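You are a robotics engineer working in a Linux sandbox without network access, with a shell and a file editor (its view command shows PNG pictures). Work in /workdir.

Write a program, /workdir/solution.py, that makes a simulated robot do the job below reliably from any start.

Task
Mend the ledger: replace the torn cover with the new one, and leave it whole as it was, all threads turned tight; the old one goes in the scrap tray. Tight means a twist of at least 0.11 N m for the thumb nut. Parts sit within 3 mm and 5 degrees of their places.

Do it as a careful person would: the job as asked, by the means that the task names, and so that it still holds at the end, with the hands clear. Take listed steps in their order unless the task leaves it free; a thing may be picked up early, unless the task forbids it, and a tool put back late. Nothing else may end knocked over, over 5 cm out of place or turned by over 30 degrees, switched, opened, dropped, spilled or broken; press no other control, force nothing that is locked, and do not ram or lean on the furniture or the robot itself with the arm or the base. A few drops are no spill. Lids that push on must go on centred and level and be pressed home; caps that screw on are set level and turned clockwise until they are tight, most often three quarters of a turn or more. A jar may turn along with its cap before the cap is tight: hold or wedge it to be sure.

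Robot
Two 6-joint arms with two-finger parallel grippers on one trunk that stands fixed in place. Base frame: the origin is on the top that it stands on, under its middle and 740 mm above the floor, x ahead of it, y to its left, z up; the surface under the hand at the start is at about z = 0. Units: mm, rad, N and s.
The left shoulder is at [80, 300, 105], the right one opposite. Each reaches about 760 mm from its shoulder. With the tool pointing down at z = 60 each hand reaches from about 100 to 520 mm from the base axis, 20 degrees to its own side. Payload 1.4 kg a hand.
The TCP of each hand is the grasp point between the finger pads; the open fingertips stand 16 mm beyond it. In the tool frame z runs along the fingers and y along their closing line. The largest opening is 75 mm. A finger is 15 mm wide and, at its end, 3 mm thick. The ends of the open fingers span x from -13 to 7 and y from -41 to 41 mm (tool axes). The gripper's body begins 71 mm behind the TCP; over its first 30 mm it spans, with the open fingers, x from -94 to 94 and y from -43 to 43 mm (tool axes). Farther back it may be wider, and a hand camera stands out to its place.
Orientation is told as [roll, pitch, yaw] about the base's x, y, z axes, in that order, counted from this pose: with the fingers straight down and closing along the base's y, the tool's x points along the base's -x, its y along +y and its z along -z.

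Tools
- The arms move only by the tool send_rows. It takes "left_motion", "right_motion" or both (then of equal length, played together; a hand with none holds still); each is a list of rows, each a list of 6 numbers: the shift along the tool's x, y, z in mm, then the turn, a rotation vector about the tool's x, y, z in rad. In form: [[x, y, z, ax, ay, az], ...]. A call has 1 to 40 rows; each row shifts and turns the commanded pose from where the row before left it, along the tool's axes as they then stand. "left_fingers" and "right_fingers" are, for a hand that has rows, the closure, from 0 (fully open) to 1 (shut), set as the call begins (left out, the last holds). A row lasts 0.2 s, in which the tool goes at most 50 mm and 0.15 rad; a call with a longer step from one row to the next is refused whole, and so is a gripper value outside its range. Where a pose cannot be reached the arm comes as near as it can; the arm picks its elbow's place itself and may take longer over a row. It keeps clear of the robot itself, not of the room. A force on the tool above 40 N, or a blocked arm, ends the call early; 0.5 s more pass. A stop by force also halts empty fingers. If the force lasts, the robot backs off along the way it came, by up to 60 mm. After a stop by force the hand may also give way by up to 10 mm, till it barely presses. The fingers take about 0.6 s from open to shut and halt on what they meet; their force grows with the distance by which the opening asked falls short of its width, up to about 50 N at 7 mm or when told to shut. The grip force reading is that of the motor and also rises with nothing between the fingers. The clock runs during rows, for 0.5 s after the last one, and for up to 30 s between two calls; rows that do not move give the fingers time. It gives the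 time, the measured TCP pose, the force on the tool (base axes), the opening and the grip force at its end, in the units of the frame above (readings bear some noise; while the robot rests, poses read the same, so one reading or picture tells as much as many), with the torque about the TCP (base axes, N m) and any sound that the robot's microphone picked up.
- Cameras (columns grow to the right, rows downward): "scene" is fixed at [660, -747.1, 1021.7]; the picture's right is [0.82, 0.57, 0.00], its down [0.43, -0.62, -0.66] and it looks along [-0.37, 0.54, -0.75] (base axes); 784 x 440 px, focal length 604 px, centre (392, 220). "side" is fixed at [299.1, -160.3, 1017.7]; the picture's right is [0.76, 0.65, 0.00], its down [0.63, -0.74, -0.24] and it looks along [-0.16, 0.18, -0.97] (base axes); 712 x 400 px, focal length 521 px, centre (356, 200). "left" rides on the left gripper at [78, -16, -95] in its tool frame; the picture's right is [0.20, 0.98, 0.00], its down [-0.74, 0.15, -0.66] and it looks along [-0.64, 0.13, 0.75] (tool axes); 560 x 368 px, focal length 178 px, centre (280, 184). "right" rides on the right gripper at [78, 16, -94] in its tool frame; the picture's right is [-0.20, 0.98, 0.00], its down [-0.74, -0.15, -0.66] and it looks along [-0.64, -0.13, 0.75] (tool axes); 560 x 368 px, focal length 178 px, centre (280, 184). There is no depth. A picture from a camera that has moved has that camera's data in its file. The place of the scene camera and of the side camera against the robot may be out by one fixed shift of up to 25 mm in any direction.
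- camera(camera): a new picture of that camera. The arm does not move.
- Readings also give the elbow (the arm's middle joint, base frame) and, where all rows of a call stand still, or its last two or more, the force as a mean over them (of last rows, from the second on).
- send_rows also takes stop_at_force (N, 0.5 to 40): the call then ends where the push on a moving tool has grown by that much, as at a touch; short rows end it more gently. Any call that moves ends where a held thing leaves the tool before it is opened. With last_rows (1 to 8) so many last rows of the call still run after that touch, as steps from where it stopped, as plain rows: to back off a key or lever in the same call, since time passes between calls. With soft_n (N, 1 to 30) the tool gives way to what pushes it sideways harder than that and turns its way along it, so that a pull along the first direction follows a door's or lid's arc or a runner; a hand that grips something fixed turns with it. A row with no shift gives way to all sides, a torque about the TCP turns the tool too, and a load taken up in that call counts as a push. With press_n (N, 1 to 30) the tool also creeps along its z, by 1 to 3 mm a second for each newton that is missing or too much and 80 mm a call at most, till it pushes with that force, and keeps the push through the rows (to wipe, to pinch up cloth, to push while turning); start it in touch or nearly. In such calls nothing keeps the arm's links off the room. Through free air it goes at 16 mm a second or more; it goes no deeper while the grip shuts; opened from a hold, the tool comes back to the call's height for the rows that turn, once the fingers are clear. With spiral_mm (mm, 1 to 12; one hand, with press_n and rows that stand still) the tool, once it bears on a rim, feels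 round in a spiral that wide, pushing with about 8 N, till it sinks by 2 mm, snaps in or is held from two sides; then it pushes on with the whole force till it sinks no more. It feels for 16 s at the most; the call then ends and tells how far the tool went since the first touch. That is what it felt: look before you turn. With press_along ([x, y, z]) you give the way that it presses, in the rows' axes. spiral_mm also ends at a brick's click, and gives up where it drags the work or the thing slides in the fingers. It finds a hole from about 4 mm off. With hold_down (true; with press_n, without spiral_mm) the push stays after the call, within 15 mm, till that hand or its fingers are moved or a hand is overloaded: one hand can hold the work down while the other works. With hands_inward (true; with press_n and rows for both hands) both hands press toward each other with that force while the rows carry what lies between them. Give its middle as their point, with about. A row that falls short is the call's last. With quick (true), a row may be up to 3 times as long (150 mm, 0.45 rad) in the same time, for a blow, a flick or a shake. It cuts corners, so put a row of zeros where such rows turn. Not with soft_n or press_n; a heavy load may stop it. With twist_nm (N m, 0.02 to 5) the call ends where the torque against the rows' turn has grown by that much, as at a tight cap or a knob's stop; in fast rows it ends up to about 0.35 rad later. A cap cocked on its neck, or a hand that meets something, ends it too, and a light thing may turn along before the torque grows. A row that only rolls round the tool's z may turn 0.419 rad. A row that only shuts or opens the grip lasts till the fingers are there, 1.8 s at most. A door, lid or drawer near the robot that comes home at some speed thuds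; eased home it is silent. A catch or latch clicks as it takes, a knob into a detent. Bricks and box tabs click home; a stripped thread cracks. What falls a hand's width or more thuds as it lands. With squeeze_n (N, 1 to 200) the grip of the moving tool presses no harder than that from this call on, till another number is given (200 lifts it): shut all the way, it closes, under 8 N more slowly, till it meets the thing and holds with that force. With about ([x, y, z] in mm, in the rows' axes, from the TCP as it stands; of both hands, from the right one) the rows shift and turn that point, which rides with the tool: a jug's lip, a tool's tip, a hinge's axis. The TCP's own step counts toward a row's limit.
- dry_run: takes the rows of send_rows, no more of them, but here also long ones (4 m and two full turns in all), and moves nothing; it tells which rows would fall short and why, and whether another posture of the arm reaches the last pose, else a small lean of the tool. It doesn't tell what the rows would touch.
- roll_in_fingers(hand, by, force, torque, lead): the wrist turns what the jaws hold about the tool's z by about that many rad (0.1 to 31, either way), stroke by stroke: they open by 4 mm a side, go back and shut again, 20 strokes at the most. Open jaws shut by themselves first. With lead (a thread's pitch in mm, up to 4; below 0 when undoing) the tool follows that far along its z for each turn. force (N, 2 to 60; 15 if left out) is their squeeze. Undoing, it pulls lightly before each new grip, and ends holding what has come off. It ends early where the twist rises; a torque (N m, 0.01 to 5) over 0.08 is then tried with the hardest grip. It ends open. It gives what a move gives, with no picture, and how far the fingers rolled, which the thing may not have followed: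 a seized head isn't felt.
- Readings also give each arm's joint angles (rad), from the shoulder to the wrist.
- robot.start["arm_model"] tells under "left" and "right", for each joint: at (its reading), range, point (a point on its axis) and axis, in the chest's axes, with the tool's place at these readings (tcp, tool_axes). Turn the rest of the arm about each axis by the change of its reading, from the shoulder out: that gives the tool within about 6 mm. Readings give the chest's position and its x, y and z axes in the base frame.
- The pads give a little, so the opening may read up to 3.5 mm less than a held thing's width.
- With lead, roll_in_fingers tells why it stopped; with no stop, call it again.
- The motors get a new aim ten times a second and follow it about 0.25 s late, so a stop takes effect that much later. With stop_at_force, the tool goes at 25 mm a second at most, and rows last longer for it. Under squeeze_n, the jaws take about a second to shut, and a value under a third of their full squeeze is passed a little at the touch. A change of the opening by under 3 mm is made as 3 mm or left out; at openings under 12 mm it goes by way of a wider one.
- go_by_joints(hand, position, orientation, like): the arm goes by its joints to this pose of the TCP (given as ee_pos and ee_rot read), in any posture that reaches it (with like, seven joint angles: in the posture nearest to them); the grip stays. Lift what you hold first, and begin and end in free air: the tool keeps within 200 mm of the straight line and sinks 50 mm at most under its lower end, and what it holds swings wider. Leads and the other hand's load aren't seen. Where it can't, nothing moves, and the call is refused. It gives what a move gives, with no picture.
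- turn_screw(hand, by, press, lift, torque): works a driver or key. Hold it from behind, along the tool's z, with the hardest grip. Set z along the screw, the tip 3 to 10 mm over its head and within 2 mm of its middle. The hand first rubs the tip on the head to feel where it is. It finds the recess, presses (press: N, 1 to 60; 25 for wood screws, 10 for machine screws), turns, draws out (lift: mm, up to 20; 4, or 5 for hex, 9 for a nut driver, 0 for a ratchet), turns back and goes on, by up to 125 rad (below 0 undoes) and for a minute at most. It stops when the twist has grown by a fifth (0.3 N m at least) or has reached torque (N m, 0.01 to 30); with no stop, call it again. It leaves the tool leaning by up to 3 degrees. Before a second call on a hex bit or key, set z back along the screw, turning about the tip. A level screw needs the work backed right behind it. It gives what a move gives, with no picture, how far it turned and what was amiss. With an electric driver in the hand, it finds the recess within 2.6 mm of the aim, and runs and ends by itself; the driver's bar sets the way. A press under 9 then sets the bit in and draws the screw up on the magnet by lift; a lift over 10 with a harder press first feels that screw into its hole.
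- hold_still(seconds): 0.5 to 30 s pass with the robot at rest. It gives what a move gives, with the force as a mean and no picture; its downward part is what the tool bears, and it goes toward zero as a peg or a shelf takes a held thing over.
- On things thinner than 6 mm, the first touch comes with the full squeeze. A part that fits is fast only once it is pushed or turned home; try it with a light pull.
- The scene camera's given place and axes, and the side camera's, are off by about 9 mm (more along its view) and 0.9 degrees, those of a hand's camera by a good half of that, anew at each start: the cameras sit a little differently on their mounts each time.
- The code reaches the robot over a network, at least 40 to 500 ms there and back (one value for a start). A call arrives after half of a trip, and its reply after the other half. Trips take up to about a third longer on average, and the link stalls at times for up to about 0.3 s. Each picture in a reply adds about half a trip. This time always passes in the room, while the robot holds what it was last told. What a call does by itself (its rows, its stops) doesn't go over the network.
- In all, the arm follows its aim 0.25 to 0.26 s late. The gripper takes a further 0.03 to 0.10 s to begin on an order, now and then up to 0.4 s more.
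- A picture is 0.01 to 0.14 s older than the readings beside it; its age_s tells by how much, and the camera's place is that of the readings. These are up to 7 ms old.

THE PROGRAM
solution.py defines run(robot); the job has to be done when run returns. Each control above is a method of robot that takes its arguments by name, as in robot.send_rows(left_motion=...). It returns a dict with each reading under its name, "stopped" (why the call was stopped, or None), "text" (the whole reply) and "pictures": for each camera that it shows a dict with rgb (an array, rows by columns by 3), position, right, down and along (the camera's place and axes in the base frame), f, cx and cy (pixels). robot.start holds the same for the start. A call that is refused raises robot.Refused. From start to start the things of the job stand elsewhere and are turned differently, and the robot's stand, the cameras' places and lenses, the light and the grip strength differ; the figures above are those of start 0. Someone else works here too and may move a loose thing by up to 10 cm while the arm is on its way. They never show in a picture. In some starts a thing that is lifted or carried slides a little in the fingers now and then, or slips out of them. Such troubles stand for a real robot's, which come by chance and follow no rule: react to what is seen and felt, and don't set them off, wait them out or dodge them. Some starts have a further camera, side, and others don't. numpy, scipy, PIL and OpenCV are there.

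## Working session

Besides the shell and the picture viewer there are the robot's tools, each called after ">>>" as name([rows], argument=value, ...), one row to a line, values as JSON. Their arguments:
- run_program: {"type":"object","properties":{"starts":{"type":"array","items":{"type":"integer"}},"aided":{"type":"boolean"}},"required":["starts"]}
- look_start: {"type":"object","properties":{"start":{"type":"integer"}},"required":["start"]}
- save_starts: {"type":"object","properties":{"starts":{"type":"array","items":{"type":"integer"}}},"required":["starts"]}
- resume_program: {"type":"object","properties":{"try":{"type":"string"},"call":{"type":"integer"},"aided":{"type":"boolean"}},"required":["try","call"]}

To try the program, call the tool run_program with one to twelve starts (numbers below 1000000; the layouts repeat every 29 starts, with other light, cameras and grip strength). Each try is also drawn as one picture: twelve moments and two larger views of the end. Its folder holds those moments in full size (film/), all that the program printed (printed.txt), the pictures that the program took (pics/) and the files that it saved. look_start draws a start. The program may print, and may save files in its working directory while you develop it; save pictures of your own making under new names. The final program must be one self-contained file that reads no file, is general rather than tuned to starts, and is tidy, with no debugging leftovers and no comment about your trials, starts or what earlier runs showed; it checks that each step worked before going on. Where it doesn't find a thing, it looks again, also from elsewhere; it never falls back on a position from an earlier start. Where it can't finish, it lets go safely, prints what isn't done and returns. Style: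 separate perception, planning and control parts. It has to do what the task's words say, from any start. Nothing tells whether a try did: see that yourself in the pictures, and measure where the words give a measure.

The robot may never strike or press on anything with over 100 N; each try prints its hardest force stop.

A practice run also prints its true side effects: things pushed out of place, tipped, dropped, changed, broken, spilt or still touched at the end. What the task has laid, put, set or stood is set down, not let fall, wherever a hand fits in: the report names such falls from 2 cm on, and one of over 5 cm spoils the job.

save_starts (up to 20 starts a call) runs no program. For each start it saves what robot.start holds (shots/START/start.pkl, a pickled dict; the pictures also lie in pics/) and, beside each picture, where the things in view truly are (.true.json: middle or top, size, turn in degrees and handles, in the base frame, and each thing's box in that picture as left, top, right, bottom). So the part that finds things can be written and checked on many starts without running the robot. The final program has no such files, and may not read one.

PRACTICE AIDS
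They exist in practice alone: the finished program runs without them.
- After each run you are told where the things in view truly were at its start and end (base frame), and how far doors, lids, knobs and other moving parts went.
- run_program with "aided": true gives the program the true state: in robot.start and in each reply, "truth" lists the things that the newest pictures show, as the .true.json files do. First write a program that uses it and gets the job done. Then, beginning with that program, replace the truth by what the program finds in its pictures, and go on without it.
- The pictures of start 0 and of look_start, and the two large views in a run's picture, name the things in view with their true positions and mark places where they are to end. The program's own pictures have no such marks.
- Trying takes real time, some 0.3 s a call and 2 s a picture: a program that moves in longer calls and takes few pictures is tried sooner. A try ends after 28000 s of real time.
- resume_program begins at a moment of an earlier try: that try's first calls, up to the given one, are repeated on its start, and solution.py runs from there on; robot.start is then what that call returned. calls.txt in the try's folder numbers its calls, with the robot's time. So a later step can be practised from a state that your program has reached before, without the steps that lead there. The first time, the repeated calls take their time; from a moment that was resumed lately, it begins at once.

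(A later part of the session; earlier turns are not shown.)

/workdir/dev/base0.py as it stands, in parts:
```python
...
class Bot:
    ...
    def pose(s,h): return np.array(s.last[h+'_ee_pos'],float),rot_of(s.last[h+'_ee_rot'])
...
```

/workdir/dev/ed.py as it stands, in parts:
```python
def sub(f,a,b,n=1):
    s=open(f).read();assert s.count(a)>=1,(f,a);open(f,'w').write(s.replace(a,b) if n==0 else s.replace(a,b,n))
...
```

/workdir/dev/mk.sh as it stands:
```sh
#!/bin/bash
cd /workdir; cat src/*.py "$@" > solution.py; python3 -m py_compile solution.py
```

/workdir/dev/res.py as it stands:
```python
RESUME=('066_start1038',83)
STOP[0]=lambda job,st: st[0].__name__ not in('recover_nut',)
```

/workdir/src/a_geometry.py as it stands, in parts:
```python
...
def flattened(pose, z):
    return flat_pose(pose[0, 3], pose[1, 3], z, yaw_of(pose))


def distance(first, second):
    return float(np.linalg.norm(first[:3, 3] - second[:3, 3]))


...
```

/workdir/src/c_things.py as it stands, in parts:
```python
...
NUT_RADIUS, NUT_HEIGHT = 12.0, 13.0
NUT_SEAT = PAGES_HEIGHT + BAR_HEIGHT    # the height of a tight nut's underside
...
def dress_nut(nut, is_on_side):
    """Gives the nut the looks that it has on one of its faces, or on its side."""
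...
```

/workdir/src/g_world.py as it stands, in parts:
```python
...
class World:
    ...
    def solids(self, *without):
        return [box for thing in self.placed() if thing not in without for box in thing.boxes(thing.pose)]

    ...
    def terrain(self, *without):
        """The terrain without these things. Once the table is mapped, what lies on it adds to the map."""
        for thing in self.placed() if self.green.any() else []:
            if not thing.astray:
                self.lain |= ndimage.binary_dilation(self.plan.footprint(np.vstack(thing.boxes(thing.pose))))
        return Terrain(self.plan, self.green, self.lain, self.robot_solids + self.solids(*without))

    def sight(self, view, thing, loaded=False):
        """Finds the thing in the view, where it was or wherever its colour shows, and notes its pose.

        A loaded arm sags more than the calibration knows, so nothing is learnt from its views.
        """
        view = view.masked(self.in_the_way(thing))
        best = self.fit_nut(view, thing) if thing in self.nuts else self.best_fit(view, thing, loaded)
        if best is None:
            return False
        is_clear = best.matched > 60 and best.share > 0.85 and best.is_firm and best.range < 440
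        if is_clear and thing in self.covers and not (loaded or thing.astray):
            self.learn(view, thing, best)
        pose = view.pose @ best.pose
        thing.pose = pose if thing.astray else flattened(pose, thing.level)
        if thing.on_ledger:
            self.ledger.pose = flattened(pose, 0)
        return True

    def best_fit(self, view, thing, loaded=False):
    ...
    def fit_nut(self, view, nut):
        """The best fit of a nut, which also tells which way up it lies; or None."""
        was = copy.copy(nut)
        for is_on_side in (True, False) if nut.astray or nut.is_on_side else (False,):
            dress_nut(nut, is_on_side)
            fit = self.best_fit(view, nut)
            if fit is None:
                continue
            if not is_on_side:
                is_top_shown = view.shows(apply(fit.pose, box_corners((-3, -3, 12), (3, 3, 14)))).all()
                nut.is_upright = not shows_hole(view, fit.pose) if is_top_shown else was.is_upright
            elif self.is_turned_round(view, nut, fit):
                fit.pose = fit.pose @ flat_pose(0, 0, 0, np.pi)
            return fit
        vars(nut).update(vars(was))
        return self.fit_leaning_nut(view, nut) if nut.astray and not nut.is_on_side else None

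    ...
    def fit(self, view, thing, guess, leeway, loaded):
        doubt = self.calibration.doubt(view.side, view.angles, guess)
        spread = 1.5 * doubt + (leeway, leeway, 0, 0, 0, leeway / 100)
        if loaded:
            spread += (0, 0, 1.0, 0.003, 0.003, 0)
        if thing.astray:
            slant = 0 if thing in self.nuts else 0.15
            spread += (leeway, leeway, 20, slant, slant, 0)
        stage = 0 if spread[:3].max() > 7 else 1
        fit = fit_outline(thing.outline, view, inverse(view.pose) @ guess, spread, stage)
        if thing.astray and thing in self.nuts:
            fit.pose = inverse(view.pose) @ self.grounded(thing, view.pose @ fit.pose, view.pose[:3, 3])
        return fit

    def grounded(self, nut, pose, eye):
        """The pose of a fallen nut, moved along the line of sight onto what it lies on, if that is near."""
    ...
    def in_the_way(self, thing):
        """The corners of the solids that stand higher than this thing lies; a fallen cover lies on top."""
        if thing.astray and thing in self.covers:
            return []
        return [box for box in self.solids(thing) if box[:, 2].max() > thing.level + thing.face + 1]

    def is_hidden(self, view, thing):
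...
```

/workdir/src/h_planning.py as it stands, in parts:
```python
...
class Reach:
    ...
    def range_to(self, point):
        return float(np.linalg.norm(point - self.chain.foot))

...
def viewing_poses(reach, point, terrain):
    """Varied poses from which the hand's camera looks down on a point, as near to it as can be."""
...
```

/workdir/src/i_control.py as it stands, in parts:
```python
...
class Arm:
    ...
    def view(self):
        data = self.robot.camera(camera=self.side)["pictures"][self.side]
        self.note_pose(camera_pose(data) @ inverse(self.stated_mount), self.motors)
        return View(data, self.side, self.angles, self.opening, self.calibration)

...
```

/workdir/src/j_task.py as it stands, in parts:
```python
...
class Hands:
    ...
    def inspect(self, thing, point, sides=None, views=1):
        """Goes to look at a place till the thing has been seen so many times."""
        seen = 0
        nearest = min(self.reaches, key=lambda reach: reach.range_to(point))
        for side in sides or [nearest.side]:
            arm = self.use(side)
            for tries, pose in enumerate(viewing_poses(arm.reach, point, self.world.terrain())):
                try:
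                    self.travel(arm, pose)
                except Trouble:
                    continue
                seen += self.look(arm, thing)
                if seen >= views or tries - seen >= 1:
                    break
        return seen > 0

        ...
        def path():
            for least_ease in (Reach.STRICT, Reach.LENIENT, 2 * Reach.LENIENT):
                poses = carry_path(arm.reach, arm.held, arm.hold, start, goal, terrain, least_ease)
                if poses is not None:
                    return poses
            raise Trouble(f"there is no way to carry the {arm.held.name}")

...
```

```bash
cd /workdir && cat src/i_control.py && cat dev/drops.py && cat dev/ed.py
```

```text
# =====================================================================================
# Control
# =====================================================================================

class Trouble(Exception):
    """A step did not work; whoever catches this may look again and try anew."""


class Arm:
    """Moves one arm by true poses, and keeps what its readings tell."""

    BACKLASH = np.radians([0.12, 0.03, 0.0, 0.0, 0.045, 0.05])

    def __init__(self, robot, side, world):
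        self.robot, self.side, self.world, self.calibration = robot, side, world, world.calibration
        self.chain, self.reach = self.calibration.chains[side], Reach(side, self.calibration)
        self.command = read_pose(robot.start, side)
        self.stated_mount = inverse(self.command) @ camera_pose(robot.start["pictures"][side])
        self.motors = self.chain.solve(self.command, self.chain.zero)
        self.slack, self.trim = np.zeros(6), np.zeros(6)
        self.held = None
        self.hold = self.first_hold = None      # the held thing in the tool's axes: now, and as taken
        self.is_parked, self.was_stopped = False, False
        self.note(robot.start)

    def note_pose(self, read, guess):
        motors = self.chain.solve(read, guess)
        if motors is not None:
            self.slack = np.clip(self.slack + motors - self.motors, -self.BACKLASH, self.BACKLASH)
            self.motors = motors
        self.read, self.angles = read, self.motors - self.slack

    def note(self, reply):
        self.joints = list(reply[self.side + "_joint angles"])
        self.note_pose(read_pose(reply, self.side), np.array(self.joints)[Chain.JOINTS])
        self.opening = reply[self.side + "_gripper_width"]
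        self.force = np.array(reply.get(self.side + "_mean force", reply[self.side + "_contact_force"]))
        self.moment = np.array(reply[self.side + "_moment"])

    @property
    def pose(self):
        return self.calibration.tool(self.side, self.angles)

    def view(self):
        data = self.robot.camera(camera=self.side)["pictures"][self.side]
        self.note_pose(camera_pose(data) @ inverse(self.stated_mount), self.motors)
        return View(data, self.side, self.angles, self.opening, self.calibration)

    def command_for(self, pose):
        angles = self.calibration.angles(self.side, pose)
        if angles is None:
            raise Trouble(f"the {self.side} arm does not reach {pose[:3, 3].round()}")
        return self.chain.forward(np.clip(angles + self.trim, *(self.chain.limits + (0.004, -0.004)).T))

    def send(self, commands, stride=25.0, wait=0, rest=0, opening=None, **options):
        """Plays rows through these commanded poses; tells whether something stopped them."""
        poses, pace = [self.command] * (wait + 1), 0.36 if options.get("quick") else 0.145
        for command in commands:
            first, step = poses[-1], twist_of(inverse(poses[-1]) @ command)
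            count = int(max(np.linalg.norm(step[:3]) / stride, np.linalg.norm(step[3:]) / pace)) + 1
            poses += [blend(first, command, (k + 1) / count) for k in range(count)]
        poses += [poses[-1]] * rest
        if opening is not None:
            options[self.side + "_fingers"] = float(np.clip(1 - opening / FULL_OPENING, 0, 1))
        self.is_parked = False
        return any(self.play(poses[first:first + 40], options) for first in range(1, len(poses), 40))

    def play(self, poses, options):
        """One call. The robot rounds each row, so the next one makes up for that."""
        rows, commands = [], [self.command]
        for pose in poses:
            step = twist_of(inverse(commands[-1]) @ pose)
            rows.append(step[:3].round(1).tolist() + step[3:].round(3).tolist())
            commands.append(commands[-1] @ make_pose(rows[-1][:3], rows[-1][3:]))
        try:
            reply = self.robot.send_rows(**{self.side + "_motion": rows}, **options)
        except self.robot.Refused as refusal:
            raise Trouble(f"a move of the {self.side} arm was refused: {refusal}") from None
        self.note(reply)
        self.command = self.where_stopped(commands, reply["stopped"]) if reply["stopped"] else commands[-1]
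        self.was_stopped |= bool(reply["stopped"])
        if self.held is not None and (self.opening < 8 or "left the tool" in str(reply["stopped"])):
            raise Trouble(f"the {self.let_go(astray=True).name} slipped from the {self.side} hand")
        return bool(reply["stopped"])

    def where_stopped(self, poses, reason):
        """A stop leaves the command at the tool, or on the rows' line as far as the tool got."""
        def miss(pose):
            return np.linalg.norm(twist_of(inverse(pose) @ self.read) * (1, 1, 1, 100, 100, 100))

        if "line" not in reason:
            return self.read.copy()
        return min((blend(a, b, share) for a, b in zip(poses, poses[1:])
                    for share in np.linspace(0, 1, 6)), key=miss)

    def follow(self, poses, **options):
        return self.send([self.command_for(pose) for pose in poses], **options)

    def glide(self, poses, **options):
        """Follows poses through free air and comes to rest."""
        was_stopped = self.follow(poses, rest=2, **options)
        lag = twist_of(inverse(self.command) @ self.read)
        if was_stopped or np.linalg.norm(lag[:3]) > 32 or np.linalg.norm(lag[3:]) > 0.17:
            self.command, self.trim = self.read.copy(), np.zeros(6)
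            raise Trouble(f"the {self.side} arm did not get where it was sent")

    def reset_command(self):
        """In free air: makes the read pose the commanded one, whatever stops have made of that."""
        turn = Rotation.from_matrix((self.read @ POINT_DOWN)[:3, :3]).as_euler("xyz")
        try:
            reply = self.robot.go_by_joints(hand=self.side, position=self.read[:3, 3].tolist(),
                                            orientation=turn.tolist(), like=self.joints)
        except self.robot.Refused:
            return
        self.command, self.trim, self.was_stopped = self.read.copy(), np.zeros(6), False
        self.note(reply)

    def miss(self, pose):
        return twist_of(inverse(pose) @ self.pose)

    def settle(self, pose, tolerance=0.7, tries=5):
        """Trims the command till the tool rests at the pose, for the joints lag behind it."""
        for _ in range(tries):
            miss = self.miss(pose)
            if np.linalg.norm(miss[:3]) < tolerance and np.linalg.norm(miss[3:]) < tolerance / 90:
                break
            commanded = self.chain.solve(self.command, self.motors)
            self.trim = np.clip(commanded - self.angles, -0.06, 0.06)
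            self.follow([pose], stride=3, rest=1)
            if np.linalg.norm(self.force) > 12 and distance(pose, self.pose) > 5:
                self.trim = np.zeros(6)
                raise Trouble(f"something is in the way of the {self.side} hand")

    def shut(self, squeeze):
        """Shuts the fingers; tells whether they met something as wide as a nut or a cover's bar."""
        self.send([], rest=6, opening=0, squeeze_n=squeeze)
        return 9 < self.opening < 30

    def open(self, opening):
        self.send([], rest=4, opening=opening)

    def take(self, thing, hold):
        self.held, self.hold, self.first_hold = thing, hold, hold
        thing.pose, thing.landmark, thing.astray = None, None, False

    def check_hold(self):
        """Looks how the held thing sits in the hand; gives the view with the thing masked."""
        view = self.view()
        guess = self.first_hold if self.held in self.world.nuts else self.hold
        seen = self.world.sight_held(view, self.held, guess)
        if seen is not None:
            self.hold = seen
        return view

    def let_go(self, astray=False):
        """Books the held thing as lying where it is now."""
        thing, self.held = self.held, None
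        thing.pose, thing.astray = self.pose @ self.hold, astray
        return thing

    def feel(self, pose, force, stride=2.0):
        """Goes slowly toward a pose; tells whether it met something on the way."""
        return self.follow([pose], stride=stride, stop_at_force=force)


class NutTurner:
    """One hand that turns the nut on one post, stroke by stroke, and keeps count of its height."""

    SQUEEZE, HARDEST = 40, 200
    GUARD = 0.11                # a stroke ends where the twist grows by so many N m
    AIM, PROOF = 0.20, 0.15     # N m beyond the friction: what is tried for, and what counts as tight

    def __init__(self, arm, post, sweep):
        self.arm, self.world, self.post, self.sweep = arm, arm.world, post, sweep
        self.most_strokes = int(2 * (NUT_FREE - NUT_SEAT) / THREAD_LEAD / (sweep.high - sweep.low))
        self.frictions = []     # the twists read at the ends of free clockwise strokes
        self.droop = 0.0        # how far under its command the tool comes to rest

    @property
    def height(self):
        height = self.world.nut_heights[self.post]
        return NUT_FREE if height is None else height

    @property
    def yaw(self):
        middle = (self.sweep.low + self.sweep.high) / 2
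        return middle + wrap(tool_yaw(self.arm.pose) - middle)

    def grip(self, yaw, lift=0.0):
        """The tool's pose with the nut between the fingers, whose tips stay clear of the cover's bar."""
        x, y, _ = self.world.post_place(self.post)
        if self.arm.held:
            return down_pose((x, y, self.height + lift), yaw) @ make_pose(-self.arm.hold[:3, 3])
        return down_pose((x, y, max(self.height, NUT_SEAT + 2.5) + NUT_GRIP + lift), yaw)

    def note_height(self, height):
        self.world.note_nut(self.post, float(np.clip(height, NUT_SEAT, NUT_FREE)))

    def yaws_to(self, yaw, pace):
        return np.linspace(self.yaw, yaw, int(abs(yaw - self.yaw) / pace) + 2)[1:]

    def check_centred(self):
        if np.linalg.norm(self.arm.miss(self.grip(self.yaw))[:2]) > 7:
            raise Trouble("the hand was pushed off the nut's middle")

    def swing(self, yaw):
        """Opens the fingers and takes them round the nut to this yaw, a little above their grip."""
        poses = [self.grip(step, self.droop + 4) for step in (self.yaw, *self.yaws_to(yaw, 0.34))]
        self.arm.glide(poses + [self.grip(yaw, self.droop)], quick=True,
                       wait=2 if self.arm.opening < 35 else 0, opening=NUT_OPENING)
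        self.check_centred()

    def look(self):
        """Finds the ledger anew, for it creeps; gives the nut's height as seen, which corrects the count."""
        if abs(self.yaw - self.sweep.view) > 0.3 or self.arm.opening < 35:
            self.swing(self.sweep.view)
        view = self.arm.view()
        if not self.world.sight(view, self.world.cover):
            raise Trouble("the ledger is not where it was")
        seen = self.world.sight_nut_on_post(view, self.post)
        if seen is not None and abs(seen - self.height) > 2.5:
            self.note_height((seen + self.height) / 2)
        return seen

    def turn(self, yaw, press=0.0, is_guarded=True):
        """Grips the nut and turns it toward this yaw; tells whether a rising twist ended that."""
        arm, first = self.arm, self.yaw
        poses = [self.grip(step, (step - first) * THREAD_LEAD + self.droop - press)
                 for step in self.yaws_to(yaw, 0.14)]
        force = dict(squeeze_n=self.HARDEST)
        if is_guarded:
            force = dict(squeeze_n=self.SQUEEZE, twist_nm=self.GUARD)
        was_stopped = arm.follow(poses, wait=5 if arm.opening > 30 else 0, rest=1, opening=0, **force)
        self.world.cover.landmark = None
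        if not 19 < arm.opening < 28:
            raise Trouble("the fingers lost the nut")
        self.check_centred()
        rise = (self.yaw - first) * THREAD_LEAD
        if arm.held is None:
            self.droop = float(np.clip(self.droop + 0.6 * arm.miss(self.grip(self.yaw, rise))[2], -3, 5))
        self.note_height(self.height + rise)
        return was_stopped

    def comes_up(self):
        """Pulls lightly at the gripped nut; tells whether it came off its post."""
        arm, base, start = self.arm, self.arm.command, self.arm.pose[2, 3]
        for lift in range(5, 24, 3):
            arm.send([shift(z=lift) @ base], stride=2.5, rest=3)
            rise = arm.pose[2, 3] - start
            if arm.force[2] < (-3.5 if rise < 2.5 else -6):
                break
            if rise > 5:
                return True
        arm.send([base], stride=3)
        return False

    def undo(self):
        """Turns the nut off its thread, and ends with it lifted in the fingers."""
        is_tight = self.height < NUT_FREE - 0.2
        for count in range(self.most_strokes):
            if count % 3 == 2:
                self.look()
            self.swing(self.sweep.low)
            is_stuck = self.turn(self.sweep.high, is_guarded=not is_tight)
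            is_tight = is_stuck and self.height < NUT_SEAT + 3
            underside = np.clip(self.arm.pose[2, 3] - self.height, NUT_GRIP - 3, NUT_GRIP + 3)
            if (self.height > NUT_FREE - 1 or is_stuck and not is_tight) and self.comes_up():
                self.world.note_nut(self.post, None)
                self.arm.take(self.world.nuts[self.post], shift(z=underside) @ POINT_DOWN)
                return
        raise Trouble("the nut does not come off")

    def start_thread(self, attempt):
        """Rubs the held nut onto its post, wider at each attempt, and gives it a stroke; tells if it took."""
        arm, high = self.arm, self.sweep.high
        arm.glide([self.grip(step, 15) for step in self.yaws_to(high, 0.14)] + [self.grip(high, 7)], stride=4)
        self.world.sight(arm.check_hold(), self.world.cover)
        arm.settle(self.grip(high, 3), 0.4, 8)
        arm.follow([self.grip(high, -3)], stride=1, rest=1)
        strokes = rubbing_strokes(attempt) * min(0.7 + 0.2 * attempt, 1.1)
        arm.follow([shift(x, y) @ self.grip(high, -3) for x, y, _ in strokes], stride=2, rest=1)
        arm.trim = np.zeros(6)
        self.turn(self.sweep.low, press=3)
        arm.follow([self.grip(self.yaw)], stride=2)
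        if self.comes_up():
            self.world.note_nut(self.post, None)
            return False
        arm.held = None
        return True

    def tighten(self):
        """Turns the nut down till it bears the twist; tells whether that is on its seat."""
        for count in range(self.most_strokes):
            if count % 3 == 2:
                self.look()
            self.swing(self.sweep.high)
            if not self.turn(self.sweep.low + 0.3):
                self.frictions.append(self.arm.moment[2])
            elif self.wind_up() > self.PROOF:
                seen = self.look()
                return (self.height if seen is None else seen) < NUT_SEAT + 3.8
        raise Trouble("the nut does not get tight")

    def wind_up(self):
        """Turns on in small steps with the hardest grip; gives the twist that the nut has borne."""
        friction = max(0.02, np.median(self.frictions or [0.04]))
        self.arm.shut(self.HARDEST)
        twists, borne = [], 0.0
        while borne < self.AIM and len(twists) < 14 and self.yaw > self.sweep.low:
            self.arm.send([self.arm.command @ flat_pose(0, 0, 0, 0.025)], rest=2)
            twists.append(self.arm.moment[2] - friction)
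            if len(twists) >= 3:
                borne = max(borne, np.median(twists[-3:]))
        return float(borne)

# ---- development only: the test opens the fingers on the way ----
_glide=Arm.glide;DROPS=Counter();RNG=[None];CHANCE=dict(cover=0,nut=.4);MOST=dict(cover=1,nut=2)
def glide(arm,poses,**k):
    if RNG[0] is None: RNG[0]=np.random.default_rng(int(np.asarray(LOG[0].start['pictures']['scene']['rgb']).sum()))
    if arm.held is not None and k.get('stride')==20:
        kind=arm.held.name.split()[-1]
        if DROPS[arm.held.name]<MOST[kind] and RNG[0].random()<CHANCE[kind]:
            DROPS[arm.held.name]+=1;n=RNG[0].integers(1,(len(poses) if RNG[0].random()<.4 else min(12,len(poses)))+1);say('INJECT',arm.held.name,n,len(poses))
            if n>2: arm.follow(poses[:n-2],stride=20)
            arm.follow(poses[max(0,n-2):n],stride=20,opening=40)
            raise Trouble(f'the {arm.let_go(astray=True).name} slipped from the {arm.side} hand')
    return _glide(arm,poses,**k)
Arm.glide=glide
def sub(f,a,b,n=1):
    s=open(f).read();assert s.count(a)>=1,(f,a);open(f,'w').write(s.replace(a,b) if n==0 else s.replace(a,b,n))
def cut(f,a,b,new):
    """Replaces from the start of a up to the start of b (or the end if b is None)."""
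    s=open(f).read();i=s.index(a);k=len(s) if b is None else s.index(b,i);open(f,'w').write(s[:i]+new+s[k:])
A,B,C,D,E,F,G,H,I,J=['/workdir/src/'+n+'.py' for n in 'a_geometry b_kinematics c_things d_edges e_search f_calibration g_world h_planning i_control j_task'.split()]
```

```bash
cd /workdir && python - <<'EOF'
import sys;sys.path.insert(0,'dev')
from ed import *
sub(G,'''        thing.pose = pose if thing.astray else flattened(pose, thing.level)
        if thing.on_ledger:
''','''        if thing.astray and thing in self.nuts:
            thing.level = float(np.clip(pose[2, 3], 0, NUT_SEAT))
        thing.pose = pose if thing.astray else flattened(pose, thing.level)
        if thing.on_ledger:
''')
sub(G,'''        was = copy.copy(nut)
        for is_on_side in (True, False) if nut.astray or nut.is_on_side else (False,):
            dress_nut(nut, is_on_side)
            fit = self.best_fit(view, nut)
            if fit is None:
                continue
''','''        def is_doubtful(fit):
            """The corner of a half-hidden nut on its side looks like a part of its round face."""
            is_as_known = nut.is_on_side == was.is_on_side and distance(view.pose @ fit.pose, was.pose) < 6
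            return fit.matched < 16 and not is_as_known

        was, may_lie = copy.copy(nut), nut.astray or nut.is_on_side
        for is_on_side in (True, False) if may_lie else (False,):
            dress_nut(nut, is_on_side)
            fit = self.best_fit(view, nut)
            if fit is None or (may_lie and is_doubtful(fit)):
                continue
''')
sub(G,'''        """The corners of the solids that stand higher than this thing lies; a fallen cover lies on top."""
        if thing.astray and thing in self.covers:
            return []
        return [box for box in self.solids(thing) if box[:, 2].max() > thing.level + thing.face + 1]
''','''        """The solids that stand higher than this thing lies, such as a nut on its post.

        A fallen cover lies on top of all.
        """
        if thing.astray and thing in self.covers:
            return []
        height = min(thing.level + thing.face + 1, NUT_SEAT + NUT_HEIGHT - 1)
        return [box for box in self.solids(thing) if box[:, 2].max() > height]
''')
sub(J,'''        seen = 0
        nearest = min(self.reaches, key=lambda reach: reach.range_to(point))
''','''        seen, most_misses = 0, 5 if thing in self.world.nuts else 2     # a nut is easily hidden
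        nearest = min(self.reaches, key=lambda reach: reach.range_to(point))
''')
sub(J,'''            for tries, pose in enumerate(viewing_poses(arm.reach, point, self.world.terrain())):''',
'''            for tries, pose in enumerate(viewing_poses(arm.reach, point, self.world.terrain()), 1):''')
sub(J,'''tries - seen >= 1:''','''tries - seen >= most_misses:''')
EOF
dev/mk.sh dev/debug.py dev/res.py && echo ok
```

```text
ok
```

>>> resume_program(try="066_start1038", call=83, aided=true)

```text
start 1038: the program ran to its end; ended at 336 s after 37 calls; force stops 0; side effects: none; picture: runs/068_start1038/film.png
truly, at the start (base frame, mm): post-bound ledger middle [193.0, -13.0, 23.0], turned 71.0 degrees; new cover middle [264.0, -289.0, 6.0], turned -86.0 degrees; thumb nut middle [282.0, 31.0, 46.0], turned 71.0 degrees; thumb nut middle [149.0, 76.0, 46.0], turned 71.0 degrees; torn cover middle [193.0, -12.0, 33.0], turned 71.0 degrees; scrap top [255.0, 245.0, 4.0], turned 90.0 degrees; scrap tray middle [255.0, 245.0, 14.0], turned 90.0 degrees; pocket volume middle [255.0, -484.0, 62.0], turned 90.0 degrees; pocket volume middle [255.0, -538.0, 62.0], turned 90.0 degrees; sorting stand middle [255.0, -565.0, 19.0], turned 90.0 degrees; pocket volume middle [255.0, -592.0, 62.0], turned -90.0 degrees; pocket volume middle [255.0, -646.0, 62.0], turned 90.0 degrees
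truly, at the end (base frame, mm): post-bound ledger middle [196.0, -13.0, 23.0], turned 70.0 degrees; new cover middle [264.0, -289.0, 6.0], turned -86.0 degrees; thumb nut middle [285.0, 30.0, 46.0], turned 71.0 degrees; thumb nut middle [268.0, 108.0, 7.0], turned 171.0 degrees; torn cover middle [196.0, -13.0, 33.0], turned 70.0 degrees; scrap top [255.0, 245.0, 4.0], turned 90.0 degrees; pocket volume middle [255.0, -484.0, 62.0], turned 90.0 degrees; scrap tray middle [255.0, 245.0, 14.0], turned 90.0 degrees; pocket volume middle [255.0, -538.0, 62.0], turned 90.0 degrees; pocket volume middle [255.0, -592.0, 62.0], turned -90.0 degrees; sorting stand middle [255.0, -565.0, 19.0], turned 90.0 degrees; pocket volume middle [255.0, -646.0, 62.0], turned 90.0 degrees
Not done: the torn cover is not in the scrap tray; the new cover is not on the ledger; the thumb nuts are not both tight on the new cover
calls 38 sim 336 real 59 troubles 0
```

```bash
cd /workdir && cut -c1-200 runs/068_start1038/trace.txt | head -40; dev/mk.sh dev/debug.py dev/drops.py; df -h /workdir | tail -1; du -sh runs
```

```text
  0 STEP recover_nut at call 83
  0 == recover_nut t=0 0
  0 == pick_nut t=0 thumb nut
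  2 sight l thumb nut True SIDE (206.8 89.0 -0.0 y24.3 t0.0) 25/0.96 <284 30 39 y71 t0> <204 87 -4 y102 t86>
  2 == close_in t=257 left thumb nut
  3   send l {'opening': 40.0} (207.1 92.6 81.5 y64.1 t0.3) lag [-0.1 0.9 0.4 | -0.2 -0.0 -0.1] F [ 1.06 -1.45  0.48] M [-0.03 -0.01 -0.05] w 39.6 
  5 sight l thumb nut False SIDE  11/0.92 11/1.00 
  7   settled [-0.0 -0.1 -1.0 | -0.1 -0.1 -0.4]
  9   send l {'opening': 0} (209.1 94.2 16.2 y64.4 t0.7) lag [-2.0 -0.6 0.3 | 0.1 -0.5 -0.7] F [0.3  0.31 0.49] M [0.06 0.01 0.  ] w 13.0 
  9 == put_aside t=275 left
  9 == carry t=275 left
 11 held thumb nut None <284 30 39 y71 t0> <204 84 49 y60 t89>
 11   settled [-0.5 1.2 -0.0 | -0.6 -0.4 -0.5]
 14 held thumb nut None <284 30 39 y71 t0> <274 111 10 y-115 t89>
 14 == set_down t=290 left 42
 16   settled [0.2 0.2 -0.0 | -0.2 -0.0 -0.0]
 17   send l {'stop_at_force': 4} (269.8 100.0 16.3 y-117.4 t0.8) lag [1.3 0.0 0.2 | -0.3 0.2 -1.0] F [ 1.5 -2.1 -0.7] M [ 0.02 -0.02 -0.02] w 13.0 STOP row 6 (left hand): the force on the tool change
 18   send l {'opening': 42} (267.7 101.7 16.8 y-117.6 t0.6) lag [2.1 -2.5 -0.7 | 0.3 0.3 -0.9] F [ 0.12 -0.05  0.82] M [-0.04 -0.03  0.02] w 41.8 
 20 sight l thumb nut True SIDE (274.9 108.6 0.0 y157.5 t0.0) 26/1.00 <285 30 39 y71 t0> <274 108 -2 y-113 t90>
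 20 STEP recover_nut at call 103
 20 == recover_nut t=300 0
 20 == tip_nut t=300 left thumb nut
 20 == close_in t=300 left thumb nut
 20   reset [1.5 0.2 2.5 | 0.3 0.3 -0.8]
 22   send l {'opening': 40.0} (273.1 109.3 64.6 y-23.1 t22.5) lag [0.9 0.6 -0.1 | -0.4 -0.4 0.4] F [-2.23  1.69 -0.91] M [-0.01 -0.04 -0.04] w 38.9 
 24 sight l thumb nut True SIDE (275.5 108.2 0.0 y157.8 t0.0) 24/1.00 <285 30 39 y71 t0> <274 108 -2 y-113 t90>
 26   settled [0.5 -0.2 0.6 | 0.1 -0.2 0.0]
 28   send l {'opening': 0} (273.7 108.3 25.5 y-22.4 t23.1) lag [0.1 -0.9 -0.3 | -0.1 -0.2 -0.0] F [-0.26  0.17  0.16] M [0.01 0.01 0.05] w 23.0 
 30   settled [-0.6 -0.0 -0.7 | -0.3 -0.4 -0.1]
 31   send l {'stop_at_force': 3} (265.1 112.3 23.7 y-22.4 t23.6) lag [0.1 0.3 -0.8 | 0.0 0.2 -0.0] F [-0.3 -0.4 -0.4] M [-0.03  0.   -0.02] w 23.0 
 32   send l {'opening': 30} (265.0 112.4 23.4 y-22.4 t23.6) lag [0.1 0.8 -0.5 | -0.0 0.2 -0.0] F [-0.64  0.52  0.28] M [ 0.    0.04 -0.02] w 30.2 
 33   send l {'opening': 40.0} (267.8 111.2 59.0 y-22.3 t0.4) lag [1.0 0.4 0.1 | -0.2 -0.3 -0.4] F [-1.91  0.96 -0.96] M [-0.01 -0.01  0.04] w 40.3 
 35 sight l thumb nut True  (268.6 108.4 0.0 y157.5 t0.0) 22/1.00 <285 30 39 y71 t0> <268 108 0 y171 t0>
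 35 STEP take_nut_off at call 118
 35 == finish t=330
 35 == clear_hands t=330
 36   send l {'opening': 42} (267.6 111.8 78.9 y-22.4 t0.4) lag [0.1 0.9 3.0 | -0.2 0.5 0.1] F [-0.34  0.16 -0.67] M [-0.01  0.   -0.03] w 40.3 
/dev/vda        252G  6.5G   75G   9% /
3.7G	runs
```

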